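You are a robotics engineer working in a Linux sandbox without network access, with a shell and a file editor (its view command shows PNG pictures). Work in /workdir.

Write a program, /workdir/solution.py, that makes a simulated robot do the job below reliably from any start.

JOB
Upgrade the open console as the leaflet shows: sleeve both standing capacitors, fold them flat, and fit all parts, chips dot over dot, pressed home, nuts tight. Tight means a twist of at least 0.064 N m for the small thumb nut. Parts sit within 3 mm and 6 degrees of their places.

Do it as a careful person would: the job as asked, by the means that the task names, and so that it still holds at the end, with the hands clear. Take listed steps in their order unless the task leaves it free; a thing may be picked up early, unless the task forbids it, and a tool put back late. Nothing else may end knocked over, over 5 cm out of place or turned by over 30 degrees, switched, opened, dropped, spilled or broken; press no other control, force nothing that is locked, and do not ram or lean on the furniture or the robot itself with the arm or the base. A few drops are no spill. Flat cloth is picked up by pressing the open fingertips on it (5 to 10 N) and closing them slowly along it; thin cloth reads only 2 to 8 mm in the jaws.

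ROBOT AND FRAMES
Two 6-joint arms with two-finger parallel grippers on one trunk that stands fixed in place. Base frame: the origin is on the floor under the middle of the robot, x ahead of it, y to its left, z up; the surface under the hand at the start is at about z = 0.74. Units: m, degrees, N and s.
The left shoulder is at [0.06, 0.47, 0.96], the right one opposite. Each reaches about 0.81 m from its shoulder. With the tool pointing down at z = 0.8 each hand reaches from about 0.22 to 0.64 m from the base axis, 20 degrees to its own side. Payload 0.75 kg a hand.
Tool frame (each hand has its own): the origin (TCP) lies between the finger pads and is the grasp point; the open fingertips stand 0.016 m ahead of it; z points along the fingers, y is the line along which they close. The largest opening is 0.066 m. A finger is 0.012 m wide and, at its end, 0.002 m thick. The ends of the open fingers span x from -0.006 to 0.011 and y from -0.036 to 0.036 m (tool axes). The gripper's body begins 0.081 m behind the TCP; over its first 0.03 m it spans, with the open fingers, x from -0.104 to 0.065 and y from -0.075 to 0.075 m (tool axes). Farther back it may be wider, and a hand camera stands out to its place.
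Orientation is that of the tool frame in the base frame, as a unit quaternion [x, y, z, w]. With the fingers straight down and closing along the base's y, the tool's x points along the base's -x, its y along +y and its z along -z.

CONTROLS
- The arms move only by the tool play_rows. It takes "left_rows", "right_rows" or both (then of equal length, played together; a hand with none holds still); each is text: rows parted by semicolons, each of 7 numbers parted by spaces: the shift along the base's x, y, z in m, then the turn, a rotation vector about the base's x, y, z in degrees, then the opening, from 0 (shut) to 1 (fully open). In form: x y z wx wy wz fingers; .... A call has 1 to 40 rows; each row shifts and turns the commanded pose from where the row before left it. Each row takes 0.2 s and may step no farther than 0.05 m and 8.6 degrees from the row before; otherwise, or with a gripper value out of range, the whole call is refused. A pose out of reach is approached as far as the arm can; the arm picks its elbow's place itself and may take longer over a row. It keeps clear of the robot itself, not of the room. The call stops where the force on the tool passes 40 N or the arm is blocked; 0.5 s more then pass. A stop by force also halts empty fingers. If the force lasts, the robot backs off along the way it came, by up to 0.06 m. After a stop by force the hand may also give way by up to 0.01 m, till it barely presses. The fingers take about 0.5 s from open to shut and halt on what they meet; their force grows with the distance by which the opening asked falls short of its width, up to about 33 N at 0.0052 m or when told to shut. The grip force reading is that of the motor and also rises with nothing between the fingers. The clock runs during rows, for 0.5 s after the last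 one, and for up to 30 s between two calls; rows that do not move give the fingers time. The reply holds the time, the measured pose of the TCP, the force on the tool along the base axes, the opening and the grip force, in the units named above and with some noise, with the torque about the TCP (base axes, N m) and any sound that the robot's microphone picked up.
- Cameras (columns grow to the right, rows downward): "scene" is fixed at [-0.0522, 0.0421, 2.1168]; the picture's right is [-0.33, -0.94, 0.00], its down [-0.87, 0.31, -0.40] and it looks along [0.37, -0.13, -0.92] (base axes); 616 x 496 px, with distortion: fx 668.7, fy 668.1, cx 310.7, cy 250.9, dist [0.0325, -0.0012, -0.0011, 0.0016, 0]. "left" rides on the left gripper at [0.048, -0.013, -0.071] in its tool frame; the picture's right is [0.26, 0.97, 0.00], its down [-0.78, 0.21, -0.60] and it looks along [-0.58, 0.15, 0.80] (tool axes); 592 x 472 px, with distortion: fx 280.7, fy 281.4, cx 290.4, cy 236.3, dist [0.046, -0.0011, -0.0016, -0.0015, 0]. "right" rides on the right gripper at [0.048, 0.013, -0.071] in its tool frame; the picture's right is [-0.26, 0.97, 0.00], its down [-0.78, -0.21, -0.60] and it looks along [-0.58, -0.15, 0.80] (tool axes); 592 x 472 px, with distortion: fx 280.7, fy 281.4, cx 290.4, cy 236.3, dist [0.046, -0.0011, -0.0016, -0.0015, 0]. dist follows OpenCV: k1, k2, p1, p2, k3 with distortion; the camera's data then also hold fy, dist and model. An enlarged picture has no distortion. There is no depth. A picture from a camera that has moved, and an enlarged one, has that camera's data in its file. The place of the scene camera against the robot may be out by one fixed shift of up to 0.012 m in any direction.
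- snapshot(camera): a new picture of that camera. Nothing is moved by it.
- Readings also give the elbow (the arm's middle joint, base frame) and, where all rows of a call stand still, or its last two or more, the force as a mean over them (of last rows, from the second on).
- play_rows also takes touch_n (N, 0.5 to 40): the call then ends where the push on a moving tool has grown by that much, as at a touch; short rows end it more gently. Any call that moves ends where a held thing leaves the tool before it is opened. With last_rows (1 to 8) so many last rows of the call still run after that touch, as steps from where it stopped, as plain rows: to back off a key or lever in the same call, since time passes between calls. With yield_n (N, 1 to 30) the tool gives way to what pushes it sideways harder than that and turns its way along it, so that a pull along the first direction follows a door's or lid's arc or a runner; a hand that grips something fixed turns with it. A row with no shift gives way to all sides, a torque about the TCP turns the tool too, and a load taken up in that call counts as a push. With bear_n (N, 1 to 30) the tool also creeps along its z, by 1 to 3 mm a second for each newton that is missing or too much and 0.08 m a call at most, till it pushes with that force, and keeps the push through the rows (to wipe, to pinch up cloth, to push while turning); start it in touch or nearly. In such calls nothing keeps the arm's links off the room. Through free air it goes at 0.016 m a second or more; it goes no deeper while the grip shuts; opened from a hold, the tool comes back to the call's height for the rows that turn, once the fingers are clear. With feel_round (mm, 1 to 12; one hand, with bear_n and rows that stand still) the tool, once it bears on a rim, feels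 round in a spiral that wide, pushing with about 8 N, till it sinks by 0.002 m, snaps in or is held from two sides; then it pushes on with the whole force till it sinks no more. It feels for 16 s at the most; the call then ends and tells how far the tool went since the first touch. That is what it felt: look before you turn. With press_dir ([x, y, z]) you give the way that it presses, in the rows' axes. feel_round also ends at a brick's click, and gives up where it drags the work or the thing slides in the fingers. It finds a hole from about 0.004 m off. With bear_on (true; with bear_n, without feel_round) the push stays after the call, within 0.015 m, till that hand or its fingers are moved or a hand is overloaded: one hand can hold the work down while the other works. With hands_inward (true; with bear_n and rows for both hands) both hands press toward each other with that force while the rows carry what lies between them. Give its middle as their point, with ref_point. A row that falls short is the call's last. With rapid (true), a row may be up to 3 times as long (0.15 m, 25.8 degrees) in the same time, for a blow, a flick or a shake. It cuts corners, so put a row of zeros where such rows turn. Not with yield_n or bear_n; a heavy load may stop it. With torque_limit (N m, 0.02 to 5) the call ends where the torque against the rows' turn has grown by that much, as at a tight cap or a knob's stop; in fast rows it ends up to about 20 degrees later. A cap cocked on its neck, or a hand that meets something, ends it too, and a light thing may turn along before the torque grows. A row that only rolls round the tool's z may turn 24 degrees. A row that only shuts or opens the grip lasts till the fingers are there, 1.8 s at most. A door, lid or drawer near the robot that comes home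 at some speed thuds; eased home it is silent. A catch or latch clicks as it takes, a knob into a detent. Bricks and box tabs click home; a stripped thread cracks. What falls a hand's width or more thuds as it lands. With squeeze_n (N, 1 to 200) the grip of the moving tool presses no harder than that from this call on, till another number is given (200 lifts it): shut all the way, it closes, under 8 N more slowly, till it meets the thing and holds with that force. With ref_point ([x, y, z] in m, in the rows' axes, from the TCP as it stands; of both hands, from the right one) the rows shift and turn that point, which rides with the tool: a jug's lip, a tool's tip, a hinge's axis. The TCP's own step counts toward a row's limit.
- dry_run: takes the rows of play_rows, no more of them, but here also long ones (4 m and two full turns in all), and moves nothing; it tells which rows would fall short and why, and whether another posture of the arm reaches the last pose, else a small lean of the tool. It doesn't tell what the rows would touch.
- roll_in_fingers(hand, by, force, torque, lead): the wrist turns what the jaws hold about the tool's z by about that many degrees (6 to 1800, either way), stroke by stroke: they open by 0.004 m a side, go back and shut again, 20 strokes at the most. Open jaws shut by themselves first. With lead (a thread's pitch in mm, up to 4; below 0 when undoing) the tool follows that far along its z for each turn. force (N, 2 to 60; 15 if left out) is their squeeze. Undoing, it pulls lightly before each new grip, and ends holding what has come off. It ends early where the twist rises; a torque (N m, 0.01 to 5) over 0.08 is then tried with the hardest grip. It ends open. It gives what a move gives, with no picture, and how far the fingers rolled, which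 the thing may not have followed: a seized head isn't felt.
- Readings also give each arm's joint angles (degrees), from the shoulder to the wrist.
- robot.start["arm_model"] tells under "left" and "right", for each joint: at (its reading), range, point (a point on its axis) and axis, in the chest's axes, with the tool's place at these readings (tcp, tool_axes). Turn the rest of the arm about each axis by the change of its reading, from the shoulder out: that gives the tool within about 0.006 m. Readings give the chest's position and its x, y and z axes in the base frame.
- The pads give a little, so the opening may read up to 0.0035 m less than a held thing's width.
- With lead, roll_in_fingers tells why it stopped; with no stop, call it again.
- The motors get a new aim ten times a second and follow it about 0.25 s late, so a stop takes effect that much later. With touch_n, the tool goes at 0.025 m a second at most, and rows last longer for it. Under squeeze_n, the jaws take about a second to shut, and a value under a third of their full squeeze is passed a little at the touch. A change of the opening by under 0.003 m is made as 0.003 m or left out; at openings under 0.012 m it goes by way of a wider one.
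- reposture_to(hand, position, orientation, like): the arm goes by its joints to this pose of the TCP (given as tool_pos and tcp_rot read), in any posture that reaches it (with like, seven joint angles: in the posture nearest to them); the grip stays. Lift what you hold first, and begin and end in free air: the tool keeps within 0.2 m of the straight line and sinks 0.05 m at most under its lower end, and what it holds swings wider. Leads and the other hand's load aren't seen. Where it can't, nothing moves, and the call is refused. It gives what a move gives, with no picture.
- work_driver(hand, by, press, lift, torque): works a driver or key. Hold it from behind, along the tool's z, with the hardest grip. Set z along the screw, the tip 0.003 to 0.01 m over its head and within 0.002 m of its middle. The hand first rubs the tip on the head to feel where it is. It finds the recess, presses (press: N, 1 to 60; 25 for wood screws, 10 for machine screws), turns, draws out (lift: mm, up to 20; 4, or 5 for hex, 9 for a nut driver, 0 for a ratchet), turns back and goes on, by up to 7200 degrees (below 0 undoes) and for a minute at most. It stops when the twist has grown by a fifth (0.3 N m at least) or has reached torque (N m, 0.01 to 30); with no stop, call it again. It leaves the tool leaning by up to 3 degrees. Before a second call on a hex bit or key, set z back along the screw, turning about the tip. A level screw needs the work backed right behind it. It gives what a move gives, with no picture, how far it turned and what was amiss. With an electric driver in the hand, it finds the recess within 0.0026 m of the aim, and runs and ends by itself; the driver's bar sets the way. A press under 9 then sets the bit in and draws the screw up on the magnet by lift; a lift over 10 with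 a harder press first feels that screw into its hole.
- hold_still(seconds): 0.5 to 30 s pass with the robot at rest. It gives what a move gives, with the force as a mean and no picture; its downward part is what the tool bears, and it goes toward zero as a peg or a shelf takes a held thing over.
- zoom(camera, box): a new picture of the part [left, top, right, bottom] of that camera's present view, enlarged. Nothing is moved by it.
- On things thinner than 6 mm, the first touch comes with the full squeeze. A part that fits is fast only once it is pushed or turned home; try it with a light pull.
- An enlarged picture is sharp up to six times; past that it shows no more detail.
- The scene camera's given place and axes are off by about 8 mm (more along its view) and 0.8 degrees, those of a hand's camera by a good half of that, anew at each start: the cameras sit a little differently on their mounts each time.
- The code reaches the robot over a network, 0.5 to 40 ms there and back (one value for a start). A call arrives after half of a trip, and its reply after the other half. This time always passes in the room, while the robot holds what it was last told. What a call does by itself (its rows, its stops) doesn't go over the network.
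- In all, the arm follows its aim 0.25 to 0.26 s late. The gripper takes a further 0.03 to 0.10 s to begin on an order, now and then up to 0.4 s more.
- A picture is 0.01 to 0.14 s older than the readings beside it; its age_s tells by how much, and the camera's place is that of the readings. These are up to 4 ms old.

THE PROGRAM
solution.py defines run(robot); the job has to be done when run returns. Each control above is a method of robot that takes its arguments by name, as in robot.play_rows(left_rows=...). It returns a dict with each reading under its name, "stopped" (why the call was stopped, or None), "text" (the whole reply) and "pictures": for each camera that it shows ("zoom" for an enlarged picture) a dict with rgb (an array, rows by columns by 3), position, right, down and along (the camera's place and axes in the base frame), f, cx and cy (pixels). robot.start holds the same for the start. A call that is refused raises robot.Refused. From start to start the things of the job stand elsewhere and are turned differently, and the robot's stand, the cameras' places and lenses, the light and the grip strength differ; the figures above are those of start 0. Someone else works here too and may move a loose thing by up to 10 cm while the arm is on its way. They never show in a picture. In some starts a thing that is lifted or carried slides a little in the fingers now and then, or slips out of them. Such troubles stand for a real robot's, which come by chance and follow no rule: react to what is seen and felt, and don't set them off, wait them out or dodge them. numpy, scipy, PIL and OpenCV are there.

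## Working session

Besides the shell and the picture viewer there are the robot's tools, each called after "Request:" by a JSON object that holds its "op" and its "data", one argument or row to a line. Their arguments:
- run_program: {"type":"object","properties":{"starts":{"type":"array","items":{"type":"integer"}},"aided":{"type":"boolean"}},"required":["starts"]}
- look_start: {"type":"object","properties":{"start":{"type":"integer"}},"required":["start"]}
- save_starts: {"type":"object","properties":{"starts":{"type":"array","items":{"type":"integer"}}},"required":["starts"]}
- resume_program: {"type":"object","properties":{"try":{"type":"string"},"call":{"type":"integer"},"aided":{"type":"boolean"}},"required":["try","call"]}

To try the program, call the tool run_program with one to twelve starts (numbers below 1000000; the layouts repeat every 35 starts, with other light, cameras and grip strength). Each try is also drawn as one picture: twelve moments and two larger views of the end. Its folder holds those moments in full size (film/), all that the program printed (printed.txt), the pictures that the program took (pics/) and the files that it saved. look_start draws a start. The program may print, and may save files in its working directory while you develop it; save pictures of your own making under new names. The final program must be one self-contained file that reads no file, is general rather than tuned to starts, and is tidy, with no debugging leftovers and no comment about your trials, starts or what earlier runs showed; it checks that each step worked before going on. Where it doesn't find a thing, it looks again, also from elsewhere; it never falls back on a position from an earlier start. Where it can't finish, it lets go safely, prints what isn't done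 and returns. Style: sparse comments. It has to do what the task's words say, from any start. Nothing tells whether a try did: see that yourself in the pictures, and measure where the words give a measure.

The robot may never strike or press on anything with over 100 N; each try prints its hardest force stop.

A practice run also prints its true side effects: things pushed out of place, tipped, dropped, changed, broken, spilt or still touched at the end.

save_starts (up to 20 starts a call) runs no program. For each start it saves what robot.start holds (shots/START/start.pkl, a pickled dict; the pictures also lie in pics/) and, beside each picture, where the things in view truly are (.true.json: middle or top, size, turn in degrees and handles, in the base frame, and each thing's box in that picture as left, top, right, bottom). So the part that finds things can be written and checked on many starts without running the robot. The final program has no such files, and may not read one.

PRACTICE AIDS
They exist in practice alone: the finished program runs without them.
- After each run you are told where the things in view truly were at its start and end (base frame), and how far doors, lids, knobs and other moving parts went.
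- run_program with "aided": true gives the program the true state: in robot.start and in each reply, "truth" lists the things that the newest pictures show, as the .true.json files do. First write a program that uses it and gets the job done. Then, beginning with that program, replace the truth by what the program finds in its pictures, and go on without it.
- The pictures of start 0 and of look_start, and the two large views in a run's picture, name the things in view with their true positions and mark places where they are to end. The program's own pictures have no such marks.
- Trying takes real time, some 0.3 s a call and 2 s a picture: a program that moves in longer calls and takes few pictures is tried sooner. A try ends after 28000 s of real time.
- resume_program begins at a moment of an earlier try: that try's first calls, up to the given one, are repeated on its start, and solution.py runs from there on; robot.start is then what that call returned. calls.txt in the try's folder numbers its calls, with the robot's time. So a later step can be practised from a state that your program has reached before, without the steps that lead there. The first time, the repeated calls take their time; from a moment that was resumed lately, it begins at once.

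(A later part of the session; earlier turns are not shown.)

```bash
cd /workdir; cat dev/exp1.py; cat src/d_arm.py
```

```text
from aid import *
from h_hands import *
import os,traceback
np.set_printoptions(precision=2,suppress=True,linewidth=200)
ENTRY={SLEEVE:33,BOOT:5,MEMORY:5,GRAPHICS:5,SPACER:19,CARD:9,NUT:6,LID:10,SINK:17,JACK:6,GUIDE:15}
def setup(robot):
    n=int(os.getcwd().split('start')[-1]);o=offline(n%35)
    b=Hands(robot);b.prepare();spy.log('true console',o.console[:3,3])
    b.parts,b.tray,b.surveyed=o.parts,o.tray,True
    return b,n//35
def force(arm): return np.array(arm.reply.get(arm.side+'_mean force',arm.force))
def film(b,arm,tag,point,size):
    v=arm.look_at(point,size,False);spy.show(v,tag);return v
def insert(b,part,at,extra=14):
    kind=part.kind;seat=shift(at)
    m=plan(b,part,b.console@seat,lean_cost=3 if kind is NUT else .7)
    if not m.final: spy.log('not direct');return None
    arm=m.arm
    for a in b.arms:
        if a is not arm and norm(a.q-b.parking(a))>.2: b.park(a)
    b.pick(part,m)
    seat=inv(b.console)@m.target
    land=b.terrain([part]);h0=ENTRY[kind]
    def tool(h,C): return C@shift(0,0,h)@seat@inv(arm.held)
    travel(arm,arm.solve(tool(h0+14,b.console)),land,load_points(kind,arm.held))
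    v=arm.look_at(apply(arm.tool@arm.held,kind.middle),2*kind.radius+10);f=b.see_held(arm,part,v,3);spy.show(v,'held',(kind.shape,f.pose))
    C=b.console
    def err():
        E=inv(C)@arm.tool@arm.held;return np.r_[E[:3,3]-seat[:3,3],rotvec(E[:3,:3]@seat[:3,:3].T)/DEG]
    for h in (8,3,1.5):
        v=arm.look_at(apply(b.console,at),130);f=b.see_held(arm,part,v);g=b.see_console(arm,v,[(kind.shape,f.pose)])
        spy.show(v,'both',(b.board(),g.pose),(kind.shape,f.pose));C=g.pose;b.set_console(C);spy.log('err',err())
        arm.line(tool(h0+h,C));spy.log('went',h0+h,err())
    arm.send([],rest=3);f0=force(arm)
    hs=list(np.arange(h0,max(h0-5,0),-1.))+list(np.arange(max(h0-5,0),0,-2.))+list(-np.arange(0,extra,2.))
    try:
        for h in hs:
            arm.line(tool(h,C),learn=False,rest=3);e=err()
            spy.log('step',h,e,'F',force(arm)-f0,arm.gap,[l for l in arm.reply['text'].split('\n') if 'sound' in l or 'click' in l])
            if e[2]-h>extra: break
    except Trouble as t: spy.log('stop',t,err())
    v=arm.look_at(apply(b.console,at),110);f=b.see_held(arm,part,v,4);g=b.see_console(arm,v,[(kind.shape,f.pose)]);C=g.pose
    spy.show(v,'pressed',(b.board(),g.pose),(kind.shape,f.pose));spy.log('pressed',err())
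    arm.line(arm.tool,learn=False);spy.log('relaxed',err())
    if kind is NUT:
        for k in range(3):
            r=b.robot.roll_in_fingers(hand=arm.side,by=1800,force=15,torque=0.09,lead=0.7);arm.note(r);arm.lose_aim()
            spy.log('roll',err(),r['stopped'],[l for l in r['text'].split('\n') if not l.startswith(('left_','right_','chest'))])
            if r['stopped']: break
    arm.grip(m.width+8)
    arm.line(shift(0,0,14)@arm.tool);arm.grip(m.width+24)
    if kind is SLEEVE: arm.line(shift(0,0,15)@arm.tool)
    part.seat=seat;v=arm.look_at(apply(b.console,at),100);part.seat=None
    g=b.see_console(arm,v,[(kind.shape,b.console@seat)]);E=g.pose@shift(0,0,max(0,min(err()[2]-14,3)))@seat
    f=track(kind.shape,v,E,4,stiffness(3,3),grain=.4);spy.show(v,'left',(b.board(),g.pose),(kind.shape,f.pose))
    E=inv(g.pose)@f.pose;spy.log('RESULT',kind.name,f.score,E[:3,3]-seat[:3,3],rotvec(E[:3,:3]@seat[:3,:3].T)/DEG)
    part.seat=seat;part.pose=b.console@seat
    return arm
def vertical(b,arm,X,leans=(0,10,20,30)):
    R=hand_turns(leans);T=poses(R,X-R@TIP_MIDDLE);c=hand_cost(arm,T,b.terrain(),0);return T[np.argmin(c)] if np.isfinite(c.min()) else None
def stiff(b,arm,at):
    X=apply(b.console,at);T=vertical(b,arm,X)
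    if T is None: return
    arm.opening=0;travel(arm,arm.solve(shift(0,0,30)@T),b.terrain())
    for h in (20,12,7,4,3,2):
        arm.line(shift(0,0,h)@T);spy.log('desc',h,apply(arm.tool,TIP_MIDDLE)-X-[0,0,h],(arm.bias-SAG)/DEG)
    arm.send([],rest=3);f0=force(arm);spy.log('q',arm.q/DEG)
    try:
        for h in (1,0,-1,-2,-3,-4,-6,-8,-10,-13,-16,-20,-24,-28,-20,-10,-5,0,3,6):
            arm.line(shift(0,0,h)@T,learn=False,rest=3);spy.log('push',h,apply(arm.tool,TIP_MIDDLE)-X,force(arm)-f0,(arm.goal-arm.q)/DEG,rotvec(arm.tool[:3,:3]@T[:3,:3].T)/DEG)
    except Trouble as t: spy.log('stop',t,apply(arm.tool,TIP_MIDDLE)-X)
    arm.line(shift(0,0,30)@T)
def drag(b,arm):
    s=np.sign(b.console[0,1]);X=apply(b.console,[0,-s*92,8]);T=vertical(b,arm,X)
    arm.opening=0;travel(arm,arm.solve(shift(0,0,30)@T),b.terrain());arm.line(shift(0,0,5)@T);arm.line(T);arm.send([],rest=3);f0=force(arm)
    try:
        for d in (2,4,6,8,10,13,16,20):
            arm.line(shift(d,0,0)@T,learn=False,rest=3);spy.log('drag',d,apply(arm.tool,TIP_MIDDLE)-X,force(arm)-f0)
    except Trouble as t: spy.log('stop',t)
    arm.line(shift(0,0,0)@T);arm.line(shift(0,0,40)@T)
def run(robot):
    robot=spy.start(robot)
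    try:
        b,e=setup(robot)
        if e==1:
            stiff(b,b.arms[0],(88,-57,24.3));stiff(b,b.arms[0],(24,56,34.8));b.park(b.arms[0]);stiff(b,b.arms[1],(-84,-56,24.4));b.park(b.arms[1]);drag(b,b.arms[0])
        else:
            for i in {2:(2,3,4,10),3:(5,6,7,8,9),4:(0,1),5:(11,12,14,13)}[e]:
                k,at=STEPS[i]
                if i==10: at=(25,-4,19.8)
                P=[p for p in b.parts if p.kind is k and p.seat is None and (p.t['tilt']==0 or k is SLEEVE)]
                try:
                    if P: insert(b,P[0],at,8 if k in(SLEEVE,SPACER,NUT) else 18)
                except Trouble as t:
                    spy.log('TROUBLE',t)
                    for a in b.arms: a.grip(40)
        for a in b.arms: b.park(a)
    except Exception: spy.log(traceback.format_exc())
from c_models import *


# ---------------------------------------------------------------- kinematics
# Joint vector: heading, shoulder, elbow, forearm roll, wrist pitch, hand roll.

def spin(axis, a):
    R = np.zeros(np.shape(a) + (3, 3))
    j, k = (axis + 1) % 3, (axis + 2) % 3
    R[..., axis, axis] = 1
    R[..., j, j] = R[..., k, k] = np.cos(a)
    R[..., k, j], R[..., j, k] = np.sin(a), -np.sin(a)
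    return R


class Chain:
    """The arm as its motors read it."""

    def __init__(self, start, side):
        model = start['arm_model'][side]
        at = np.array(model['point']) * 1000
        self.shoulder = at[1] + np.array(start['chest position']) * 1000
        self.upper, self.fore = norm(at[3] - at[1]), norm(at[5] - at[3])
        self.hand = norm(np.array(model['tcp']) * 1000 - at[5])
        self.sign = np.sign(model['axis'][0][2])
        outward = rot(EZ, self.sign * model['at'][0] * DEG) @ EX
        self.lean = np.arctan2((at[3] - at[1]) @ outward, (at[3] - at[1])[2]) - model['at'][1] * DEG

    def frames(self, q):
        """Tool pose, and each joint's axis and a point on it."""
        heading = spin(2, q[0])
        elbow = self.shoulder + heading @ spin(1, q[1] + self.lean)[:, 2] * self.upper
        fore = heading @ spin(1, q[1] + q[2])
        wrist = elbow + fore[:, 2] * self.fore
        rolled = fore @ spin(2, q[3])
        R = rolled @ spin(1, q[4]) @ spin(2, q[5])
        axes = np.array([EZ, heading[:, 1], heading[:, 1], fore[:, 2], rolled[:, 1], R[:, 2]])
        points = np.array([self.shoulder, self.shoulder, elbow, wrist, wrist, wrist])
        return pose(R, wrist + R[:, 2] * self.hand), axes, points

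    def tool(self, q):
        return self.frames(q)[0]

    def jacobian(self, q):
        M, axes, points = self.frames(q)
        return np.r_[np.cross(axes, M[:3, 3] - points).T, axes.T]

    def joints(self, M):
        """Joint angles for one tool pose or many; NaN where it is too far."""
        w = M[..., :3, 3] - self.hand * M[..., :3, 2] - self.shoulder
        r, d = norm(w[..., :2]), norm(w)
        c = (self.upper ** 2 + d * d - self.fore ** 2) / (2 * self.upper * d)
        a = np.arctan2(r, w[..., 2]) - np.arccos(np.where(np.abs(c) < 1, c, np.nan))
        b = np.arctan2(r - self.upper * np.sin(a), w[..., 2] - self.upper * np.cos(a))
        heading = np.arctan2(w[..., 1], w[..., 0])
        W = np.swapaxes(spin(2, heading) @ spin(1, b), -1, -2) @ M[..., :3, :3]
        return np.stack([heading, a - self.lean, b - a + self.lean, np.arctan2(W[..., 1, 2], W[..., 0, 2]),
                         np.arccos(np.clip(W[..., 2, 2], -1, 1)), np.arctan2(W[..., 2, 1], -W[..., 2, 0])], -1)

    def read(self, reply, side):
        """Joint angles that agree best with all the readings of a reply."""
        angles = np.array(reply[side + '_joint angles'])[[0, 1, 3, 4, 5, 6]] * DEG
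        q = angles * [self.sign, 1, 1, self.sign, 1, self.sign]
        M, axes, points = self.frames(q)
        R = Rotation.from_quat(reply[side + '_tcp_rot']).as_matrix()
        elbow = np.cross(axes, points[2] - points).T * (np.arange(6) < 2)
        J = np.r_[self.jacobian(q), elbow, np.eye(6)]
        miss = np.r_[np.array(reply[side + '_tool_pos']) * 1000 - M[:3, 3], rotvec(R @ M[:3, :3].T),
                     np.array(reply[side + '_elbow']) * 1000 - points[2], np.zeros(6)]
        w = 1 / np.repeat([0.08, 0.06 * DEG, 0.1, 0.05 * DEG], [3, 3, 3, 6])
        return q + np.linalg.lstsq(J * w[:, None], miss * w, rcond=None)[0]


LOWEST = np.array([-100, -60, 34, -115, 14, -165]) * DEG
HIGHEST = np.array([100, 66, 150, 115, 118, 165]) * DEG
SAG = np.array([0, -1.4, -0.25, 0, 0, 0]) * DEG
SLACK = np.array([0.11, 1.1, 0.3, 0.08, 0.08, 0.08]) * DEG
GIVE = np.array([0.6, 0.55, 0.45, 0.9, 1.2, 2.0]) * DEG / 1000
JAWS = 66.0


class Trouble(Exception):
    """A step that did not go as planned."""


class Arm:
    """One arm: moves it in spite of friction, and learns from pictures where it truly is."""

    def __init__(self, robot, side):
        self.robot, self.side = robot, side
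        self.chain = Chain(robot.start, side)
        self.offsets, self.base, self.sightings = np.zeros(6), np.eye(4), []
        self.note(robot.start)
        self.mount = inv(self.chain.tool(self.q)) @ camera_pose(robot.start['pictures'][side])
        self.opening, self.adrift = JAWS, True
        self.lose_aim()

    def note(self, reply):
        self.reply, self.q = reply, self.chain.read(reply, self.side)
        self.gap = reply[self.side + '_finger_gap'] * 1000
        self.force = np.array(reply[self.side + '_force'])

    def lose_aim(self):
        self.aim, self.goal = self.chain.tool(self.q), self.q.copy()
        self.bias, self.slack = SAG.copy(), np.zeros(6)

    def tool_at(self, q):
        return self.base @ self.chain.tool(q + self.offsets)

    @property
    def tool(self):
        return self.tool_at(self.q)

    def solve(self, M):
        return self.chain.joints(inv(self.base) @ M) - self.offsets

    def reaches(self, q, spare=0.0):
        return np.all((q > LOWEST + spare) & (q < HIGHEST - spare), -1)

    def repose(self, q):
        """Goes to a pose in free air in a way that makes the commanded pose known."""
        M = self.chain.tool(q)
        like = np.insert(q * [self.chain.sign, 1, 1, self.chain.sign, 1, self.chain.sign], 2, 0) / DEG
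        self.note(self.robot.reposture_to(hand=self.side, position=list(M[:3, 3] / 1000), like=list(like),
                                          orientation=list(Rotation.from_matrix(M[:3, :3]).as_quat())))
        self.lose_aim()
        if not self.reply['stopped']:
            self.aim, self.slack, self.adrift = M, np.clip((q - self.q - SAG) / SLACK, -1, 1), False

    def send(self, aims, pace=1.0, rest=0, **options):
        """Plays rows through the commanded poses; pace is the share of the longest allowed row."""
        rows = []
        for M in aims:
            move, turn = M[:3, 3] - self.aim[:3, 3], rotvec(M[:3, :3] @ self.aim[:3, :3].T) / DEG
            n = int(max(norm(move) / 49, norm(turn) / 8.5) / pace) + 1
            rows += [np.r_[move / 1000, turn] / n] * n
            self.aim = M
        rows += [np.zeros(6)] * rest
        for first in range(0, len(rows), 40):
            text = ';'.join(' '.join(f'{v:.6f}' for v in (*row, self.opening / JAWS)) for row in rows[first:first + 40])
            self.note(self.robot.play_rows(**{self.side + '_rows': text}, **options))
            self.adrift |= 'out of reach' in self.reply['text']
            if self.reply['stopped'] or 'out of reach' in self.reply['text']:
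                self.lose_aim()
                raise Trouble(self.reply['stopped'] or 'out of reach')

    def through(self, qs, pace=1.0, rest=1, learn=True):
        """Moves through joint poses, leading each joint by its friction."""
        aims, first = [], self.goal
        for q in qs:
            way = np.clip((q - self.goal) / (0.1 * DEG), -1, 1)
            self.slack = self.slack + np.abs(way) * (np.sign(way) - self.slack)
            self.goal = q
            aims.append(self.chain.tool(q + self.bias + SLACK * self.slack))
        self.send(aims, pace, rest)
        if learn:
            spread = np.linalg.inv(self.chain.jacobian(self.q)) * np.repeat([0.15, 0.2 * DEG], 3)
            doubt = np.diag((np.array([0.08, 0.25, 0.15, 0.08, 0.08, 0.08]) * DEG) ** 2
                            + min(norm(self.goal - first) * 0.02, 0.5 * DEG) ** 2)
            error = doubt @ np.linalg.solve(doubt + spread @ spread.T, self.q - self.goal)
            self.goal = self.goal + error
            self.bias = np.clip(self.bias - error, SAG - 1.5 * DEG, SAG + 1.5 * DEG)

    def line(self, M, step=12.0, **how):
        """Moves the tool along a straight line."""
        here = self.tool_at(self.goal)
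        far, turn = apart(here, M)
        n = int(max(far / step, turn / (6 * DEG))) + 1
        qs = self.solve(np.array([blend(here, M, (k + 1) / n) for k in range(n)]))
        if not np.all(self.reaches(qs, -3.5 * DEG)):
            raise Trouble('out of reach')
        self.through(qs, **how)

    def grip(self, opening, squeeze=None):
        self.opening = float(np.clip(opening, 0, JAWS))
        self.send([], rest=2, **({'squeeze_n': squeeze} if squeeze else {}))

    def push(self, force, at=None, rest=1):
        """Adds a force, in the world's axes, to what holds the tool at its goal."""
        M, axes, points = self.chain.frames(self.goal)
        at = M[:3, 3] if at is None else apply(M, at)
        torque = np.cross(axes, at - points) @ (self.base[:3, :3].T @ force)
        self.send([self.chain.tool(self.goal + self.bias + SLACK * self.slack + GIVE * torque)], 0.3, rest)

    def look(self, box=(0, 0, 592, 472), settle=True):
        if settle:
            self.note(self.robot.hold_still(seconds=0.5))
        picture = self.robot.zoom(camera=self.side, box=[int(round(v)) for v in box])['pictures']['zoom']
        view = View(picture, self.tool @ self.mount)
        block_fingers(view, self.mount, self.gap)
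        spy.keep(view, self)  #dev
        return view

    def look_at(self, point, size, settle=True):
        """An enlarged picture that is about size wide at the point."""
        lens = self.robot.start['pictures'][self.side]
        height, width = lens['rgb'].shape[:2]
        c = apply(inv(self.tool @ self.mount), point)
        u = c[:2] / max(c[2], 1) * lens['f'] + [lens['cx'], lens['cy']]
        share = np.clip(size * lens['f'] / max(c[2], 1) / height, 1 / 6, 1)
        extent = share * np.array([width, height])
        corner = np.clip(u - extent / 2, 0, [width, height] - extent)
        return self.look(np.r_[corner, corner + extent], settle)

    def find_mount(self):
        """Measures where the camera sits on the hand from the outline of the fingers."""
        shots = []
        for opening in (22, JAWS):
            self.grip(opening)
            view = self.look(settle=False)
            view.blocked[:] = 0
            view.camera = self.mount
            shots.append((FingerOutline(self.gap), view))
        steps = np.stack(np.meshgrid(*[np.arange(-24, 24.1, 1.5)] * 3), -1).reshape(-1, 3)
        score = -0.001 * norm(steps)
        for outline, view in shots:
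            matcher = Matcher(view, 5)
            P, along, out, tone = (v[::3] for v in outline.edges(None)[:4])
            n = project_edges(view, inv(self.mount), P, along, out)[2]
            for point, way in zip(P, n):
                score += matcher.support(view.project(point + steps), way, -1) / len(P)
        best = None
        for k in np.argsort(-score)[[0, 5, 20]]:
            M = shift(steps[k])
            for reach in (12, 6):
                prior, scores = stiffness(6, 0.5), []
                for outline, view in shots:
                    fit = fit_edges(outline, view, M, reach, prior, M if scores else shift(steps[k]))
                    M, prior = fit.pose, prior + fit.info
                    scores.append(fit.score)
            if best is None or sum(scores) > best[0]:
                best = sum(scores), M
        spy.log('mount', best[0], (inv(best[1]) @ self.mount)[:3, 3])  #dev
        if best[0] > 1.2:
            self.mount = inv(best[1]) @ self.mount
        return best[0] > 1.2

    def learn(self, tool, info):
        """Takes in a true tool pose, with its information in the tool's axes, for the present readings."""
        self.sightings.append((self.q, tool, info))
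        prior = np.r_[np.array([1.2, 0.7, 0.9, 3, 2, 3]) * DEG, 60, 60, 1.5, np.array([0.15, 0.15, 10]) * DEG] ** -2
        about = shift(450, 0, 750)
        x = np.r_[self.offsets, untwist(inv(about) @ self.base @ about)]
        for _ in range(4):
            A, b = np.diag(prior), -prior * x
            for q, true, weight in self.sightings:
                M = self.tool_at(q)
                back = np.kron(np.eye(2), M[:3, :3].T)
                moved = np.eye(6)
                moved[:3, 3:] = np.cross(np.eye(3), M[:3, 3] - about[:3, 3]).T
                turned = np.kron(np.eye(2), self.base[:3, :3]) @ self.chain.jacobian(q + self.offsets)
                J, miss = back @ np.c_[turned, moved], untwist(inv(M) @ true)
                weight = weight / (1 + (miss @ weight @ miss / 40 if len(self.sightings) > 3 else 0))
                A, b = A + J.T @ weight @ J, b + J.T @ weight @ miss
            x = x + np.linalg.solve(A, b)
            self.offsets, self.base = x[:6], about @ twist(x[6:]) @ inv(about)


def camera_pose(picture):
    u, _, v = np.linalg.svd(np.array([picture['right'], picture['down'], picture['along']]).T)
    return pose(u @ v, np.array(picture['position']) * 1000)


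def carried(info, X):
    """The information on a pose M, restated for the pose M X."""
    A = np.kron(np.eye(2), X[:3, :3])
    A[:3, 3:] = np.cross(X[:3, 3], X[:3, :3].T).T
    return A.T @ info @ A
```

```bash
cd /workdir; for s in 146 181 175; do echo "=== $s"; grep -v -E '\] (cal|find|mount|console|went|held|calibrated|lifted) ' runs/008_start$s/log.txt | cut -c1-130 | sed -E 's/F \[ *[-0-9.]+ +[-0-9.]+ +/F[/; s/ +/ /g' | head -110; done; grep -h sound runs/008_*/calls.txt | head; grep -h -i -o "click[a-z ]*" runs/008_*/calls.txt runs/008_*/log.txt | sort | uniq -c
```

```text
=== 146
[55 107s] square 940.9 [ 476.8 -101.62 745. 0. 0. -1.57]
[55 107s] true console [ 475. -100. 745.]
[55 107s] plan sleeve left stage 13.5 1.81 7.57 0.12 tip [ 2.24 -2.92 13. ] z [-0.61 0.79 0. ] y [0. 0. 1.]
[55 107s] not direct
[55 107s] plan sleeve right stage 13.48 1.8 7.57 0.12 tip [ 2.24 -2.92 13. ] z [-0.61 0.79 0. ] y [-0. -0. -1.]
[55 107s] not direct
=== 181
[54 105s] square 938.94 [ 478. -102.13 745. 0. 0. -1.57]
[54 105s] true console [ 475. -100. 745.]
[54 105s] plan modulator lid left final 1.47 0.4 0.34 0.72 tip [0.92 0. 3.5 ] z [ 0.5 0. -0.87] y [-0. -1. -0.]
[57 111s] refit modulator lid 0.84 170.0 [ 0.7 1.69 -0.79 0.24 0.15 0.05]
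[60 113s] refit modulator lid 0.79 170.0 [-0.24 0.18 -0.17 -0.03 0.19 0.08]
[63 116s] at grasp [ 0.42 -0.14 0.5 ]
[65 119s] gripped 54.4 53.0 12.5
[71 126s] err [-0.1 -1.94 21.56 -0.63 -1.79 0.23]
[74 129s] err [ 0.3 0.74 18.35 0.29 0.02 -0.03]
[77 132s] err [ 1.37 0.36 13.3 0.33 0.01 0.23]
[80 136s] step 10.0 [ 0.46 -0.29 10.89 -0.05 0.17 -0.35] F[-5.77] 54.4 []
[81 137s] step 9.0 [ 0.04 0.45 8.49 0.07 0.09 -0.04] F[-1.18] 54.4 []
[82 139s] step 8.0 [-0.07 0.42 8.4 0.04 0.11 -0.06] F[-0.11] 54.4 []
[83 140s] step 7.0 [-0.05 0.78 8.11 0.15 0.07 -0.05] F[0.35] 54.4 []
[84 141s] step 6.0 [-0.37 0.74 7.61 0.14 0.15 -0.06] F[0.81] 54.4 []
[85 143s] step 5.0 [-0.15 0.88 7.36 0.19 0.04 -0.07] F[1.48] 54.4 []
[86 144s] step 3.0 [ 0.45 0.77 7.16 0.29 -0.08 -0.19] F[2.37] 54.4 []
[87 145s] step 1.0 [ 1.05 0.55 6.42 0.26 -0.27 -0.13] F[3.28] 54.4 []
[88 147s] step -0.0 [ 0.95 0.54 6.16 0.26 -0.25 -0.14] F[4.33] 54.4 []
[89 148s] step -2.0 [ 1.13 0.76 5.71 0.3 -0.27 -0.13] F[5.49] 54.4 []
[90 149s] step -4.0 [ 0.59 0.68 1.53 0.2 -0.29 0.02] F[4.99] 54.4 []
[91 151s] step -6.0 [ 0.55 0.65 1.08 0.26 -0.27 -0.08] F[5.31] 54.4 []
[92 152s] step -8.0 [ 0.74 0.88 0.97 0.33 -0.37 -0.06] F[6.68] 54.4 []
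[93 154s] step -10.0 [ 1.16 0.96 0.41 0.25 -0.46 -0.03] F[8.13] 54.4 []
[94 155s] step -12.0 [ 1.43 0.85 0.11 0.29 -0.5 -0.13] F[9.41] 54.4 []
[95 156s] step -14.0 [ 2.41 1.11 -1.22 0.35 -0.55 -0.16] F[10.1 ] 54.4 []
[96 158s] step -16.0 [ 2.44 0.5 -3.44 0.17 -0.51 -0.1 ] F[10.3 ] 54.4 []
[98 159s] pressed [ 0.44 0.05 -0.14 0.01 -3.39 0.18]
[99 160s] relaxed [ 2.85 1.76 7.87 0.47 -3.48 -0.22]
[104 165s] RESULT modulator lid 0.93 [0. 0.3 1.34] [ 0.47 -0.19 0.1 ]
[104 165s] plan heat sink left stage 2.79 0.25 0.33 0.28 tip [ 1.35 0. 15.76] z [-0.38 0. -0.92] y [-0. -1. -0.]
[104 165s] not direct
[104 165s] plan cartridge guide right final 0.38 0.14 0.13 0.11 tip [ 0.41 0. 16.09] z [-0.13 0. -0.99] y [0. 1. 0.]
[108 180s] refit cartridge guide 0.91 224.0 [ 2.16 2.93 -0.39 -0.08 0.42 0.05]
[111 182s] refit cartridge guide 0.88 214.0 [-0.1 0.21 -0.04 -0.03 0.1 0.05]
[114 185s] at grasp [-1.57 0.48 -1.87]
[116 188s] gripped 21.5 22.0 12.1
[122 194s] err [-2.97 -1.93 29.02 -0.33 -0.58 0.59]
[125 197s] err [-0.07 0.2 20.84 0.21 -0.14 -0.18]
[128 200s] err [ 1.61 -0.77 17.29 -0.04 -0.04 -0.17]
[131 204s] step 15.0 [-1.43 0.38 16.59 0.32 0.36 -0.15] F[-0.09] 21.5 []
[132 205s] step 14.0 [-2.11 1.38 15.29 0.67 0.59 -0.23] F[1.27] 21.5 []
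[133 207s] step 13.0 [-1.22 0.81 13.99 0.5 0.32 -0.1 ] F[0.57] 21.5 []
[134 208s] step 12.0 [-1.13 0.87 13.83 0.39 0.4 -0.09] F[2.37] 21.5 []
[135 210s] step 11.0 [-1.12 0.86 13.64 0.38 0.39 -0.09] F[3.02] 21.5 []
[136 211s] step 10.0 [-1.08 0.86 13.43 0.37 0.43 -0.1 ] F[3.45] 21.5 []
[137 212s] step 8.0 [-0.93 0.85 13.24 0.37 0.43 0.01] F[6.69] 21.5 []
[138 214s] step 6.0 [-1.05 0.94 13.03 0.42 0.48 0.14] F[8.6 ] 21.5 []
[139 215s] step 4.0 [-2.4 0.72 9.55 0.41 0.63 0.1 ] F[5.17] 21.5 []
[140 216s] step 2.0 [-1.67 0.58 4.51 0.32 0.52 0.07] F[2.92] 21.5 []
[141 218s] step -0.0 [-1.5 0.84 3.52 0.44 0.53 0.11] F[5.95] 21.5 []
[142 219s] step -2.0 [-1.55 0.92 3.24 0.46 0.58 0.09] F[7.13] 21.5 []
[143 220s] step -4.0 [-1.72 0.99 2.78 0.51 0.62 0.09] F[8.19] 21.5 []
[144 222s] step -6.0 [-1.27 1.14 2.28 0.55 0.57 0.08] F[9.72] 21.5 []
[145 223s] step -8.0 [-1.31 1.04 1.29 0.57 0.64 0.08] F[9.38] 21.5 []
[146 225s] step -10.0 [-1.03 1.18 -0.72 0.51 0.63 0.02] F[10.36] 21.5 []
[147 226s] step -12.0 [-1.12 1.27 -0.7 0.55 0.63 0.09] F[12.01] 21.5 []
[148 227s] step -14.0 [-1.25 1.48 -0.9 0.63 0.68 0.16] F[15.66] 21.5 []
[149 229s] step -16.0 [-1.5 1.58 -1.07 0.64 0.74 0.15] F[16.26] 21.5 []
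[151 230s] pressed [-0.41 0.76 0.03 0.54 -0.03 -0.07]
[152 232s] relaxed [-0.45 0.51 0.07 0.63 0.15 -0.01]
[157 236s] RESULT cartridge guide 0.95 [-0.48 0.43 0.32] [-0.05 0.25 -0.07]
[157 236s] plan jack block right final 0.26 0.06 0.13 0.06 tip [ 0. 0. 17.] z [ 0. 0. -1.] y [-0. -1. -0.]
[160 243s] refit jack block 0.68 399.59 [-1.32 2.39 -1.01 -0.29 -0.29 0.37]
[163 246s] refit jack block 0.65 399.38 [ 0.16 0.08 -0.21 -0.1 -0.21 0.01]
[166 249s] at grasp [ 0.39 0.14 -0.04]
[168 252s] gripped 53.3 54.0 15.5
[174 259s] err [-2.56 -3.72 18.19 -0.17 -0.19 -0.42]
[177 262s] err [ 0.06 3.37 15.63 0.75 0.12 -0.28]
[180 265s] err [ 0.81 -1.07 9.2 -0.16 0.79 0.31]
[183 270s] step 6.0 [-0.35 1.46 7.33 0.34 0.21 0.26] F[-1.76] 53.3 []
[184 271s] step 5.0 [-0.63 2.3 7.06 0.58 0.28 0.23] F[1.09] 53.3 []
[185 272s] step 4.0 [-0.79 1.8 4.98 0.78 0.33 0.3 ] F[1.42] 53.3 []
[186 274s] step 3.0 [-1.11 1.87 4.11 0.79 0.43 0.27] F[2.13] 53.3 []
[187 275s] step 2.0 [-0.34 -0.21 0.58 0.2 0.03 0.26] F[0.46] 53.3 []
[188 276s] step 1.0 [-0.34 -0.23 0.41 0.2 0.03 0.26] F[0.77] 53.3 []
[189 278s] step -0.0 [-0.49 0.15 0.13 0.32 0.08 0.27] F[1.64] 53.3 []
[190 279s] step -2.0 [-0.62 0.46 -0.16 0.41 0.13 0.27] F[4.26] 53.3 []
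[191 280s] step -4.0 [-0.65 0.58 -0.27 0.44 0.15 0.27] F[7.38] 53.3 []
[192 282s] step -6.0 [-0.64 0.66 -0.34 0.46 0.15 0.27] F[10.15] 53.3 []
[193 283s] step -8.0 [-0.76 0.77 -0.45 0.49 0.2 0.2 ] F[12.32] 53.3 []
[194 284s] step -10.0 [-0.88 0.88 -0.53 0.52 0.22 0.19] F[14.23] 53.3 []
[195 286s] step -12.0 [-1.28 1.08 -0.88 0.49 0.3 0.08] F[16.12] 53.3 []
[196 287s] step -14.0 [-1.4 1.17 -0.99 0.55 0.31 0.09] F[16.61] 53.3 []
[197 288s] step -16.0 [-1.67 0.74 -2.73 0.52 0.22 0.25] F[17.81] 53.3 []
[199 290s] pressed [-0.62 0.27 -1.45 0.33 -0.47 -0.18]
[200 291s] relaxed [-0.66 0.02 -1.35 0.28 -0.5 -0.17]
[205 296s] RESULT jack block 0.7 [-0.48 -0.01 -1.06] [-0.13 -0.02 -0.03]
=== 175
[55 108s] square 939.3 [433.76 -69.54 745. 0. 0. 1.55]
[55 108s] true console [434. -70. 745.]
[55 108s] plan modulator lid left stage 2.62 0.06 0.16 0.12 tip [0. 0. 4.5] z [ 0. -0. -1.] y [1. 0. 0.]
[55 108s] not direct
[55 108s] plan heat sink left stage 2.14 0.06 0.13 0.06 tip [ 0. 0. 15.] z [ 0. -0. -1.] y [1. 0. 0.]
[55 108s] not direct
[55 108s] plan cartridge guide right final 0.29 0.1 0.13 0.06 tip [-0. 0. 16.] z [ 0. 0. -1.] y [0. 1. 0.]
[58 118s] refit cartridge guide 0.8 221.2 [-0.07 -0.46 0.04 -0.12 0.03 -0.13]
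[61 121s] refit cartridge guide 0.77 240.3 [ 0.25 -0.06 0.26 0.21 -0.03 0.03]
[64 124s] at grasp [-0.47 0.2 -0.75]
[66 127s] gripped 21.2 22.0 12.3
[72 137s] err [-0.29 -0.84 29.53 -0.55 0.26 0.08]
[75 140s] err [-1.1 0.69 22.16 0.17 0.54 0.05]
[78 142s] err [-0.58 -0.38 18.36 0.09 0.08 -0.01]
[81 146s] step 15.0 [-0.54 -0.1 14.42 0.18 0.13 -0.02] F[0.14] 21.2 []
[82 148s] step 14.0 [-0.71 0.24 13.21 0.18 0.09 -0.15] F[0.72] 21.2 []
[83 149s] step 13.0 [-0.31 0.27 12.86 0.17 -0.01 -0.16] F[0.82] 21.2 []
[84 150s] step 12.0 [-0.36 0.49 11.88 -0. 0.06 0.01] F[0.2 ] 21.2 []
[85 152s] step 11.0 [-0.09 0.78 10.48 0.09 0.01 -0.02] F[0.17] 21.2 []
[86 153s] step 10.0 [-0.09 0.73 10.01 0.04 -0. -0.01] F[0.48] 21.2 []
[87 154s] step 8.0 [-0.29 0.63 7.03 0.04 0.06 -0. ] F[0.28] 21.2 []
[88 156s] step 6.0 [-0.13 0.76 5.22 0.01 0.05 0.01] F[0.26] 21.2 []
[89 157s] step 4.0 [-0.2 0.59 3.1 0.07 0.1 -0.01] F[0.25] 21.2 []
[90 158s] step 2.0 [-0.32 0.75 1.22 0.13 0.11 -0.03] F[0.39] 21.2 []
[91 160s] step -0.0 [-0.13 0.77 0.02 0.12 0.12 -0.02] F[2.45] 21.2 []
[92 161s] step -2.0 [-0. 0.65 -0. 0.09 0.08 -0.02] F[6.01] 21.2 []
[93 162s] step -4.0 [ 0.41 0.39 0. -0.01 0.01 -0.06] F[7.92] 21.2 []
[94 164s] step -6.0 [ 0.57 0.1 0.11 -0.04 -0.05 -0.07] F[8.2 ] 21.2 []
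[95 165s] step -8.0 [ 0.94 -0.24 -0.01 -0.11 -0.17 -0.14] F[12.09] 21.2 []
[96 166s] step -10.0 [ 0.94 -0.33 -0. -0.12 -0.17 -0.15] F[13.79] 21.2 []
[97 168s] step -12.0 [ 1.27 -0.28 -0.19 -0.15 -0.24 -0.14] F[16.32] 21.2 []
[98 169s] step -14.0 [ 1.55 -0.52 -0.34 -0.2 -0.36 -0.16] F[20.14] 21.2 []
[99 170s] step -16.0 [ 1.55 -0.61 -0.18 -0.29 -0.46 -0.16] F[21.9 ] 21.2 []
[101 171s] pressed [ 0.55 -0.38 0.17 0.16 0.14 -0.17]
[102 173s] relaxed [ 0.42 -0.13 0.29 0.2 0.09 -0.2 ]
[107 177s] RESULT cartridge guide 0.9 [0.16 0.36 0.4 ] [0.28 0.18 0.32]
[107 177s] plan jack block right stage 3.25 0.27 0.13 1.06 tip [ 0.14 0. 17.09] z [-0.13 0. -0.99] y [0. 1. 0.]
[107 177s] not direct
```

```bash
cd /workdir; cat src/a_base.py src/b_shape.py src/c_hand.py
```

```text
import copy

import cv2
import numpy as np
from scipy.spatial.transform import Rotation
import spy  #dev

cv2.setNumThreads(1)

# Lengths are in millimetres and angles in radians; only the robot's controls use metres and degrees.
DEG = np.pi / 180
EX, EY, EZ = np.eye(3)


def rot(axis, angle=1.0):
    return cv2.Rodrigues(np.asarray(axis, float) * angle)[0]


def rotvec(R):
    return Rotation.from_matrix(R).as_rotvec()


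def pose(R=None, p=(0, 0, 0)):
    M = np.eye(4)
    M[:3, 3] = p
    if R is not None:
        M[:3, :3] = R
    return M


def shift(*p):
    return pose(None, np.ravel(p))


def inv(M):
    return pose(M[:3, :3].T, -M[:3, :3].T @ M[:3, 3])


def apply(M, P):
    return np.asarray(P) @ M[:3, :3].T + M[:3, 3]


def twist(x):
    return pose(rot(x[3:]), x[:3])


def untwist(M):
    return np.r_[M[:3, 3], rotvec(M[:3, :3])]


def norm(v):
    return np.linalg.norm(v, axis=-1)


def unit(v):
    return v / (norm(v)[..., None] + 1e-12)


def angle(a, b):
    return np.arccos(np.clip(np.sum(unit(a) * unit(b), -1), -1, 1))


def swing(a, b):
    """The shortest turn that takes direction a to direction b."""
    return rot(unit(np.cross(a, b)), angle(a, b))


def apart(A, B):
    d = untwist(inv(A) @ B)
    return norm(d[:3]), norm(d[3:])


def blend(A, B, s):
    turn = rot(rotvec(B[:3, :3] @ A[:3, :3].T), s)
    return pose(turn @ A[:3, :3], A[:3, 3] + s * (B[:3, 3] - A[:3, 3]))
from a_base import *


# ---------------------------------------------------------------- shapes and pictures

class Piece:
    """A box or a cylinder; with no thickness along its axis, a marking on a face.

    tone is +1 where it is brighter than what lies round it, -1 where darker and 0 where either.
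    """

    def __init__(self, lo, hi, tone=0, paint=None, axis=2, round_=False, facing=1, weight=1.0, corner=0.0):
        self.lo, self.hi = np.array(lo, float), np.array(hi, float)
        self.tone, self.paint, self.axis, self.round = tone, paint, axis, round_
        self.facing, self.weight, self.corner = facing, weight, corner
        self.flat = self.hi[axis] - self.lo[axis] < 1e-6


def box(x, y, z, *args, **kw):
    spans = [s if np.ndim(s) else (-s / 2, s / 2) for s in (x, y, z)]
    return Piece([s[0] for s in spans], [s[1] for s in spans], *args, **kw)


def span(middle, size):
    return middle - size / 2, middle + size / 2


def rod(a, b, diameter, ends, *args, axis=2, **kw):
    spans = [span(a, diameter), span(b, diameter)]
    spans.insert(axis, ends if np.ndim(ends) else (ends, ends))
    return box(*spans, *args, axis=axis, round_=True, **kw)


class Shape:
    """Points along the edges of a set of pieces, and which of them an eye sees."""

    def __init__(self, pieces, step=1.5):
        self.pieces, self.step = pieces, step
        rows = []
        for k, p in enumerate(pieces):
            if p.weight:
                rows += [np.r_[row, k] for row in (self._rims(p) if p.round else self._borders(p))]
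        rows = np.array(rows)
        self.point, self.along, self.face_a, self.face_b = (rows[:, i:i + 3] for i in (0, 3, 6, 9))
        self.owner = rows[:, 12].astype(int)
        self.tone = np.array([p.tone for p in pieces])
        self.weight = np.array([p.weight for p in pieces])
        self.flat = np.array([p.flat for p in pieces])
        self.size = np.array([np.sort(p.hi - p.lo)[1] for p in pieces])
        self.solids = [p for p in pieces if not p.flat]
        self.lo = np.min([p.lo for p in pieces], 0)
        self.hi = np.max([p.hi for p in pieces], 0)

    def _borders(self, p):
        E = np.eye(3)
        for i in range(3):
            j, k = (i + 1) % 3, (i + 2) % 3
            if j == p.axis:
                j, k = k, j
            margin = p.corner if i != p.axis else 0
            length = p.hi[i] - p.lo[i] - 2 * margin
            if length < 0.5:
                continue
            n = int(np.clip(length / self.step, 1, 40))
            for sj in (-1, 1):
                for sk in ((p.facing,) if p.flat else (-1, 1)):
                    at = (p.lo + p.hi) / 2 + (sj * E[j] + sk * E[k]) * (p.hi - p.lo) / 2
                    if i == p.axis:
                        at -= (sj * E[j] + sk * E[k]) * p.corner * 0.2
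                    for s in (np.arange(n) + 0.5) / n - 0.5:
                        yield np.r_[at + s * length * E[i], E[i], sk * E[k], sj * E[j]]

    def _rims(self, p):
        E = np.eye(3)
        i, j, k = p.axis, (p.axis + 1) % 3, (p.axis + 2) % 3
        radius = (p.hi[j] - p.lo[j]) / 2
        n = 4 * int(np.clip(np.ceil(1.6 * radius / self.step), 1, 10))
        for si in ((p.facing,) if p.flat else (-1, 1)):
            for a in (np.arange(n) + 0.5) * 2 * np.pi / n:
                out = np.cos(a) * E[j] + np.sin(a) * E[k]
                at = (p.lo + p.hi) / 2 + si * E[i] * (p.hi - p.lo) / 2 + radius * out
                yield np.r_[at, np.cross(E[i], out), si * E[i], out]

    def hides(self, eye, points, margin=0.0):
        """Which of the points lie behind a solid piece, seen from the eye."""
        hidden = np.zeros(len(points), bool)
        ray = eye - points
        ray[np.abs(ray) < 1e-6] = 1e-6
        start = 0.25 / norm(ray)
        for p in self.solids:
            grow = margin - 0.04
            a, b = (p.lo - grow - points) / ray, (p.hi + grow - points) / ray
            near, far = np.minimum(a, b), np.maximum(a, b)
            enter = np.maximum(np.maximum(near[:, 0], near[:, 1]), np.maximum(near[:, 2], start))
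            leave = np.minimum(np.minimum(far[:, 0], far[:, 1]), np.minimum(far[:, 2], 1))
            hit = enter < leave
            if p.round and hit.any():
                across = [i for i in range(3) if i != p.axis]
                o, d = (points[hit] - (p.lo + p.hi) / 2)[:, across], ray[hit][:, across]
                t = np.clip(-np.sum(o * d, 1) / np.sum(d * d, 1), enter[hit], leave[hit])
                hit[hit] = norm(o + t[:, None] * d) < (p.hi - p.lo)[across[0]] / 2 + grow
            hidden |= hit
        return hidden

    def edges(self, eye, keep=None):
        """Seen edge points: place, direction, way out of the piece, tone, weight, size and piece."""
        ray = unit(eye - self.point)
        a, b = np.sum(ray * self.face_a, 1), np.sum(ray * self.face_b, 1)
        flat = self.flat[self.owner]
        seen = np.where(flat, a > 0.2, np.maximum(a, b) > 0.02)
        crease = ~flat & (np.minimum(a, b) > 0.02)
        out = np.where((flat | (a > b))[:, None], self.face_b, self.face_a)
        parts = [(self.point[seen], self.along[seen], out[seen], crease[seen], self.owner[seen])]
        for k, p in enumerate(self.pieces):
            if p.round and not p.flat and p.weight:
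                axis, middle = np.eye(3)[p.axis], (p.lo + p.hi) / 2
                length, radius = (p.hi - p.lo) @ axis, (p.hi - p.lo)[p.axis - 1] / 2
                to_eye = (eye - middle) * (1 - axis)
                c = radius / (norm(to_eye) + 1e-9)
                if c < 0.9:
                    n = max(1, int(length / self.step))
                    run = ((np.arange(n) + 0.5) / n - 0.5)[:, None] * length * axis + middle
                    for side in (-1, 1):
                        o = c * unit(to_eye) + side * np.sqrt(1 - c * c) * np.cross(axis, unit(to_eye))
                        parts.append((run + radius * o, np.tile(axis, (n, 1)), np.tile(o, (n, 1)),
                                      np.zeros(n, bool), np.full(n, k)))
        P, along, out, crease, owner = (np.concatenate(c) for c in zip(*parts))
        use = np.arange(len(P)) if keep is None else np.flatnonzero(keep(P))
        use = use[~self.hides(eye, P[use])]
        crease, owner = crease[use], owner[use]
        return (P[use], along[use], out[use], np.where(crease, 0, self.tone[owner]),
                self.weight[owner] * np.where(crease, 0.35, 1), self.size[owner], owner)


class View:
    """A picture without distortion, with the camera's pose and a mask of what is in the way."""

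    def __init__(self, picture, camera):
        self.rgb = np.asarray(picture['rgb'])
        self.f, self.middle = picture['f'], np.array([picture['cx'], picture['cy']])
        self.camera = camera
        self.blocked = np.zeros(self.rgb.shape[:2], np.uint8)
        self._soft = {}

    def soft(self, sigma):
        sigma = 2 ** (round(2 * np.log2(max(sigma, 0.7))) / 2)
        if sigma not in self._soft:
            self._soft[sigma] = cv2.GaussianBlur(self.rgb.astype(np.float32), (0, 0), sigma)
        return self._soft[sigma]

    def pixel(self, c):
        return c[..., :2] / np.maximum(c[..., 2:], 1.0) * self.f + self.middle

    def project(self, P):
        return self.pixel(apply(inv(self.camera), P))

    def rays(self, u):
        flat = (np.asarray(u, float) - self.middle) / self.f
        return np.concatenate([flat, np.ones_like(flat[..., :1])], -1) @ self.camera[:3, :3].T

    def on_level(self, u, z):
        d, eye = self.rays(u), self.camera[:3, 3]
        return eye + d * (z - eye[2]) / np.minimum(d[..., 2:], -0.05)

    def free(self, u, border=3):
        h, w = self.blocked.shape
        x, y = u[..., 0], u[..., 1]
        inside = (x > border) & (x < w - 1 - border) & (y > border) & (y < h - 1 - border)
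        return inside & (self.blocked[np.clip(y, 0, h - 1).astype(int), np.clip(x, 0, w - 1).astype(int)] == 0)


def sample(image, u):
    u = u.astype(np.float32)
    return cv2.remap(image, u[..., 0], u[..., 1], cv2.INTER_LINEAR, borderMode=cv2.BORDER_REPLICATE)


def project_edges(view, local, P, along, out):
    """Pixels of edge points and their outward normals in the picture; local is the shape's pose in the camera."""
    c = apply(local, P)
    u = view.pixel(c)
    t = unit(view.pixel(c + 0.1 * along @ local[:3, :3].T) - u)
    n = np.c_[t[:, 1], -t[:, 0]]
    n *= np.where(np.sum((view.pixel(c + 0.1 * out @ local[:3, :3].T) - u) * n, 1) < 0, -1, 1)[:, None]
    return c, u, n


def find_steps(view, u, n, tone, stride, reach=6):
    """Offsets along n, in pixels, and strengths of the three clearest steps in colour near each point."""
    d = np.arange(-reach - 2, reach + 3) * stride
    line = u[:, None] + d[None, :, None] * n[:, None]
    aside = 1.3 * stride * np.c_[n[:, 1], -n[:, 0]][:, None]
    image = view.soft(0.7 * stride)
    v = (sample(image, line) + sample(image, line + aside) + sample(image, line - aside)) / 3
    g = v[:, :-2] - v[:, 2:]
    size = np.sqrt(np.mean(g * g, 2))
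    mean = (v[:, :-2] + v[:, 2:]) / 2
    contrast = np.sqrt(np.mean((g / (0.7 * mean + 0.3 * mean.mean(2, keepdims=True) + 14)) ** 2, 2))[:, 1:-1]
    contrast *= np.where(g[:, 1:-1].sum(2) * tone[:, None] < 0, 0.2, 1)
    a, b, c = size[:, :-2], size[:, 1:-1], size[:, 2:]
    strength = np.where((b >= a) & (b > c), contrast ** 2 / (contrast ** 2 + 0.09 ** 2), 0)
    offset = d[2:-2] + stride * 0.5 * (a - c) / np.minimum(a - 2 * b + c, -1e-6)
    rank = np.argsort(-strength * (1 + contrast), 1)[:, :3]
    return np.take_along_axis(offset, rank, 1), np.take_along_axis(strength, rank, 1)


class Fit:
    def __init__(self, M, score=0.0, seen=0.0, info=None):
        self.pose, self.score, self.seen = M, score, seen
        self.info = np.zeros((6, 6)) if info is None else info


def stiffness(mm, degrees):
    """Information matrix of a pose that is known to so many mm and degrees."""
    return np.diag(1 / np.r_[np.broadcast_to(mm, 3), np.broadcast_to(degrees, 3) * DEG] ** 2)


def fit_edges(shape, view, M, reach, prior=None, anchor=None, finest=1.0, screens=()):
    """Moves the pose M until the shape's edges lie on the picture's, searching within reach pixels at first.

    prior (in the shape's axes) holds the pose near anchor. screens are (shape, pose) that may hide it.
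    """
    anchor = M if anchor is None else anchor
    prior = stiffness(30, 30) if prior is None else prior
    to_camera = inv(view.camera)
    strides = [max(reach / 6, finest)]
    while strides[-1] > finest:
        strides.append(max(strides[-1] / 1.8, finest))
    result = Fit(M)
    for stride in [strides[0]] + strides + [finest]:
        local = to_camera @ M
        P, along, out, tone, weight, size, owner = shape.edges(
            inv(local)[:3, 3], lambda P: view.free(view.pixel(apply(local, P))))
        c, u, n = project_edges(view, local, P, along, out)
        use = size * view.f / c[:, 2] > (2.5 * stride if stride > finest else 1.0)
        for other, place in screens:
            use &= ~other.hides(apply(inv(place), view.camera[:3, 3]), apply(inv(place) @ M, P), 0.5)
        if use.sum() < 8:
            return Fit(M)
        P, tone, weight, c, u, n, owner = (v[use] for v in (P, tone, weight, c, u, n, owner))
        offset, strength = find_steps(view, u, n, tone, stride)
        pull = np.c_[n, -np.sum(n * c[:, :2], 1) / c[:, 2]] * view.f / c[:, 2:] @ local[:3, :3]
        J = np.c_[pull, np.cross(P, pull)]
        off_anchor, x = untwist(inv(anchor) @ M), np.zeros(6)
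        for sigma in np.array([3.5, 2.5, 1.7, 1.2, 0.9]) * stride:
            w = strength * np.exp(-0.5 * ((offset - (J @ x)[:, None]) / sigma) ** 2)
            total = w.sum(1) + 1e-9
            trust = weight * total / (total + 0.15) / (3 * stride) ** 2
            info = J.T * trust @ J
            x = np.linalg.solve(info + prior, J.T @ (trust * np.sum(w * offset, 1) / total) - prior @ off_anchor)
        M = M @ twist(x)
        support = np.max(strength * np.exp(-0.5 * ((offset - (J @ x)[:, None]) / (1.2 * stride)) ** 2), 1)
        result = Fit(M, weight @ support / weight.sum(), weight.sum(), info)
        result.points = P, u, n, support, weight, owner, np.sum(w * offset, 1) / total, trust, J  #dev
    return result


class Matcher:
    """Slides outlines over a coarse map of a picture's steps in colour."""

    WAYS = 16

    def __init__(self, view, stride):
        self.view, self.stride = view, max(stride, 1.0)
        h, w = view.blocked.shape
        grid = np.stack(np.meshgrid(np.arange(w / self.stride), np.arange(h / self.stride)), -1) * self.stride
        image = sample(view.soft(0.6 * self.stride), grid)
        mean = cv2.blur(image, (3, 3))
        scale = 0.7 * mean + 0.3 * mean.mean(2, keepdims=True) + 14
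        gx, gy = (cv2.Sobel(image, cv2.CV_32F, *d, ksize=3, scale=0.25) / scale for d in ((1, 0), (0, 1)))
        xx, xy, yy = np.mean(gx * gx, 2), np.mean(gx * gy, 2), np.mean(gy * gy, 2)
        free = view.free(grid)
        maps = np.zeros((3, self.WAYS) + free.shape, np.float32)
        for k in range(self.WAYS):
            c, s = np.cos(2 * np.pi * k / self.WAYS), np.sin(2 * np.pi * k / self.WAYS)
            square = c * c * xx + 2 * c * s * xy + s * s * yy
            step = square / (square + 0.1 ** 2) * (square / (xx + yy + 1e-9)) ** 2
            falls = (c * gx + s * gy).sum(2) < 0
            for tone, fits in enumerate((~falls, True, falls)):
                maps[tone, k] = np.where(free, step * np.where(fits, 1, 0.2), 0.25)
        self.pad = 60
        self.maps = np.pad(maps, ((0, 0), (0, 0), (self.pad,) * 2, (self.pad,) * 2), constant_values=0.2)

    def way(self, n):
        return np.round(np.arctan2(n[..., 1], n[..., 0]) / (2 * np.pi) * self.WAYS).astype(int) % self.WAYS

    def support(self, u, n, tone):
        at = np.clip(np.round(u / self.stride).astype(int) + self.pad, 0, np.array(self.maps.shape[:1:-1]) - 1)
        return self.maps[tone + 1, self.way(n), at[..., 1], at[..., 0]]

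    def match(self, shape, M, radius, level=True):
        """The best place for the shape within radius of M, and its score; level keeps its height."""
        view = self.view
        local = inv(view.camera) @ M
        P, along, out, tone, weight, size, _ = shape.edges(inv(local)[:3, 3])
        c, u, n = project_edges(view, local, P, along, out)
        middle = apply(M, (shape.lo + shape.hi) / 2)
        depth = max(apply(inv(view.camera), middle)[2], 10)
        use = size * view.f / depth > 1.5 * self.stride
        r = int(np.clip(radius * view.f / depth / self.stride, 1, self.pad // 2 - 1))
        if use.sum() < 6:
            return 0.0, M
        h, w = self.maps.shape[2:]
        at = np.clip(np.round(u[use] / self.stride).astype(int) + self.pad, r, [w - 1 - r, h - 1 - r])
        first = (((tone[use] + 1) * self.WAYS + self.way(n[use])) * h + at[:, 1]) * w + at[:, 0]
        dy, dx = np.mgrid[-r:r + 1, -r:r + 1].reshape(2, -1)
        score = weight[use] @ self.maps.ravel()[first[:, None] + dy * w + dx] / weight[use].sum()
        k = np.argmax(score * (1 - 0.1 * (dx * dx + dy * dy) / r ** 2))
        u = view.project(middle) + self.stride * np.array([dx[k], dy[k]])
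        there = view.on_level(u, middle[2]) if level else view.camera[:3, 3] + depth * view.rays(u)
        return score[k], shift(there - middle) @ M


def track(shape, view, M, radius, prior, turns=(0,), screens=(), level=True, grain=0.8):
    """Finds a shape that lies within radius of M, turned about the vertical by about one of the given angles."""
    middle = apply(M, (shape.lo + shape.hi) / 2)
    matcher = Matcher(view, max(grain, radius / 25) * view.f / max(apply(inv(view.camera), middle)[2], 50))
    found = [matcher.match(shape, shift(middle) @ pose(rot(EZ, t * DEG)) @ shift(-middle) @ M, radius, level) for t in turns]
    return fit_edges(shape, view, max(found, key=lambda f: f[0])[1], 2.5 * matcher.stride, prior, screens=screens)
from b_shape import *


# ---------------------------------------------------------------- the fingers as their own camera sees them
# Points of the finger on the tool's +y side, with y counted from half the opening.

TIP = 16.0
BLADE = np.array([[8.3, 0, 16], [-1.5, 0, 15.8], [8.3, 1.8, 16], [-1.5, 1.8, 15.8], [18.3, 23.8, -34], [18.3, 5, -34],
                  [-30.1, 7.9, -63], [-30.1, 30, -63]])
KNUCKLE = np.array([[18, 4.5, -34], [18, 24, -34], [23.5, 5.5, -40], [23.5, 30, -40], [28.5, 6.5, -48],
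                    [28.5, 36, -48], [30.5, 7, -56], [30.5, 40, -56], [28.5, 8, -71], [28.5, 40, -71],
                    [-30.1, 7.9, -63], [-30.1, 40, -63]])


def both_fingers(points, gap):
    return [(points + [0, gap / 2, 0]) * [1, side, 1] for side in (-1, 1)]


class FingerOutline:
    def __init__(self, gap):
        lines = ((BLADE[1], np.array([-16.7, 4.16, -26]), -EX, 50), (BLADE[0], BLADE[1], EZ, 10),
                 (BLADE[2], BLADE[4], unit(EX + EY + EZ), 50))
        rows = np.concatenate([np.c_[a + np.linspace(0.05, 0.9, n)[:, None] * (b - a),
                                     np.tile(np.r_[unit(b - a), out], (n, 1))] for a, b, out, n in lines])
        rows[:, 1] += gap / 2
        self.rows = np.r_[rows, rows * np.tile([1, -1, 1], 3)]

    def edges(self, eye, keep=None):
        rows = self.rows if keep is None else self.rows[keep(self.rows[:, :3])]
        ones = np.ones(len(rows))
        return rows[:, :3], rows[:, 3:6], rows[:, 6:], -ones, ones, 30 * ones, np.arange(len(rows))


def block_fingers(view, mount, gap):
    for points in both_fingers(BLADE, gap) + both_fingers(KNUCKLE, gap):
        c = apply(inv(mount), points)
        c[:, 2] = np.maximum(c[:, 2], 4)
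        cv2.fillConvexPoly(view.blocked, cv2.convexHull(view.pixel(c).astype(np.int32)), 1)
    view.blocked = cv2.dilate(view.blocked, np.ones((3, 3), np.uint8), iterations=int(2 + view.f / 350))
```

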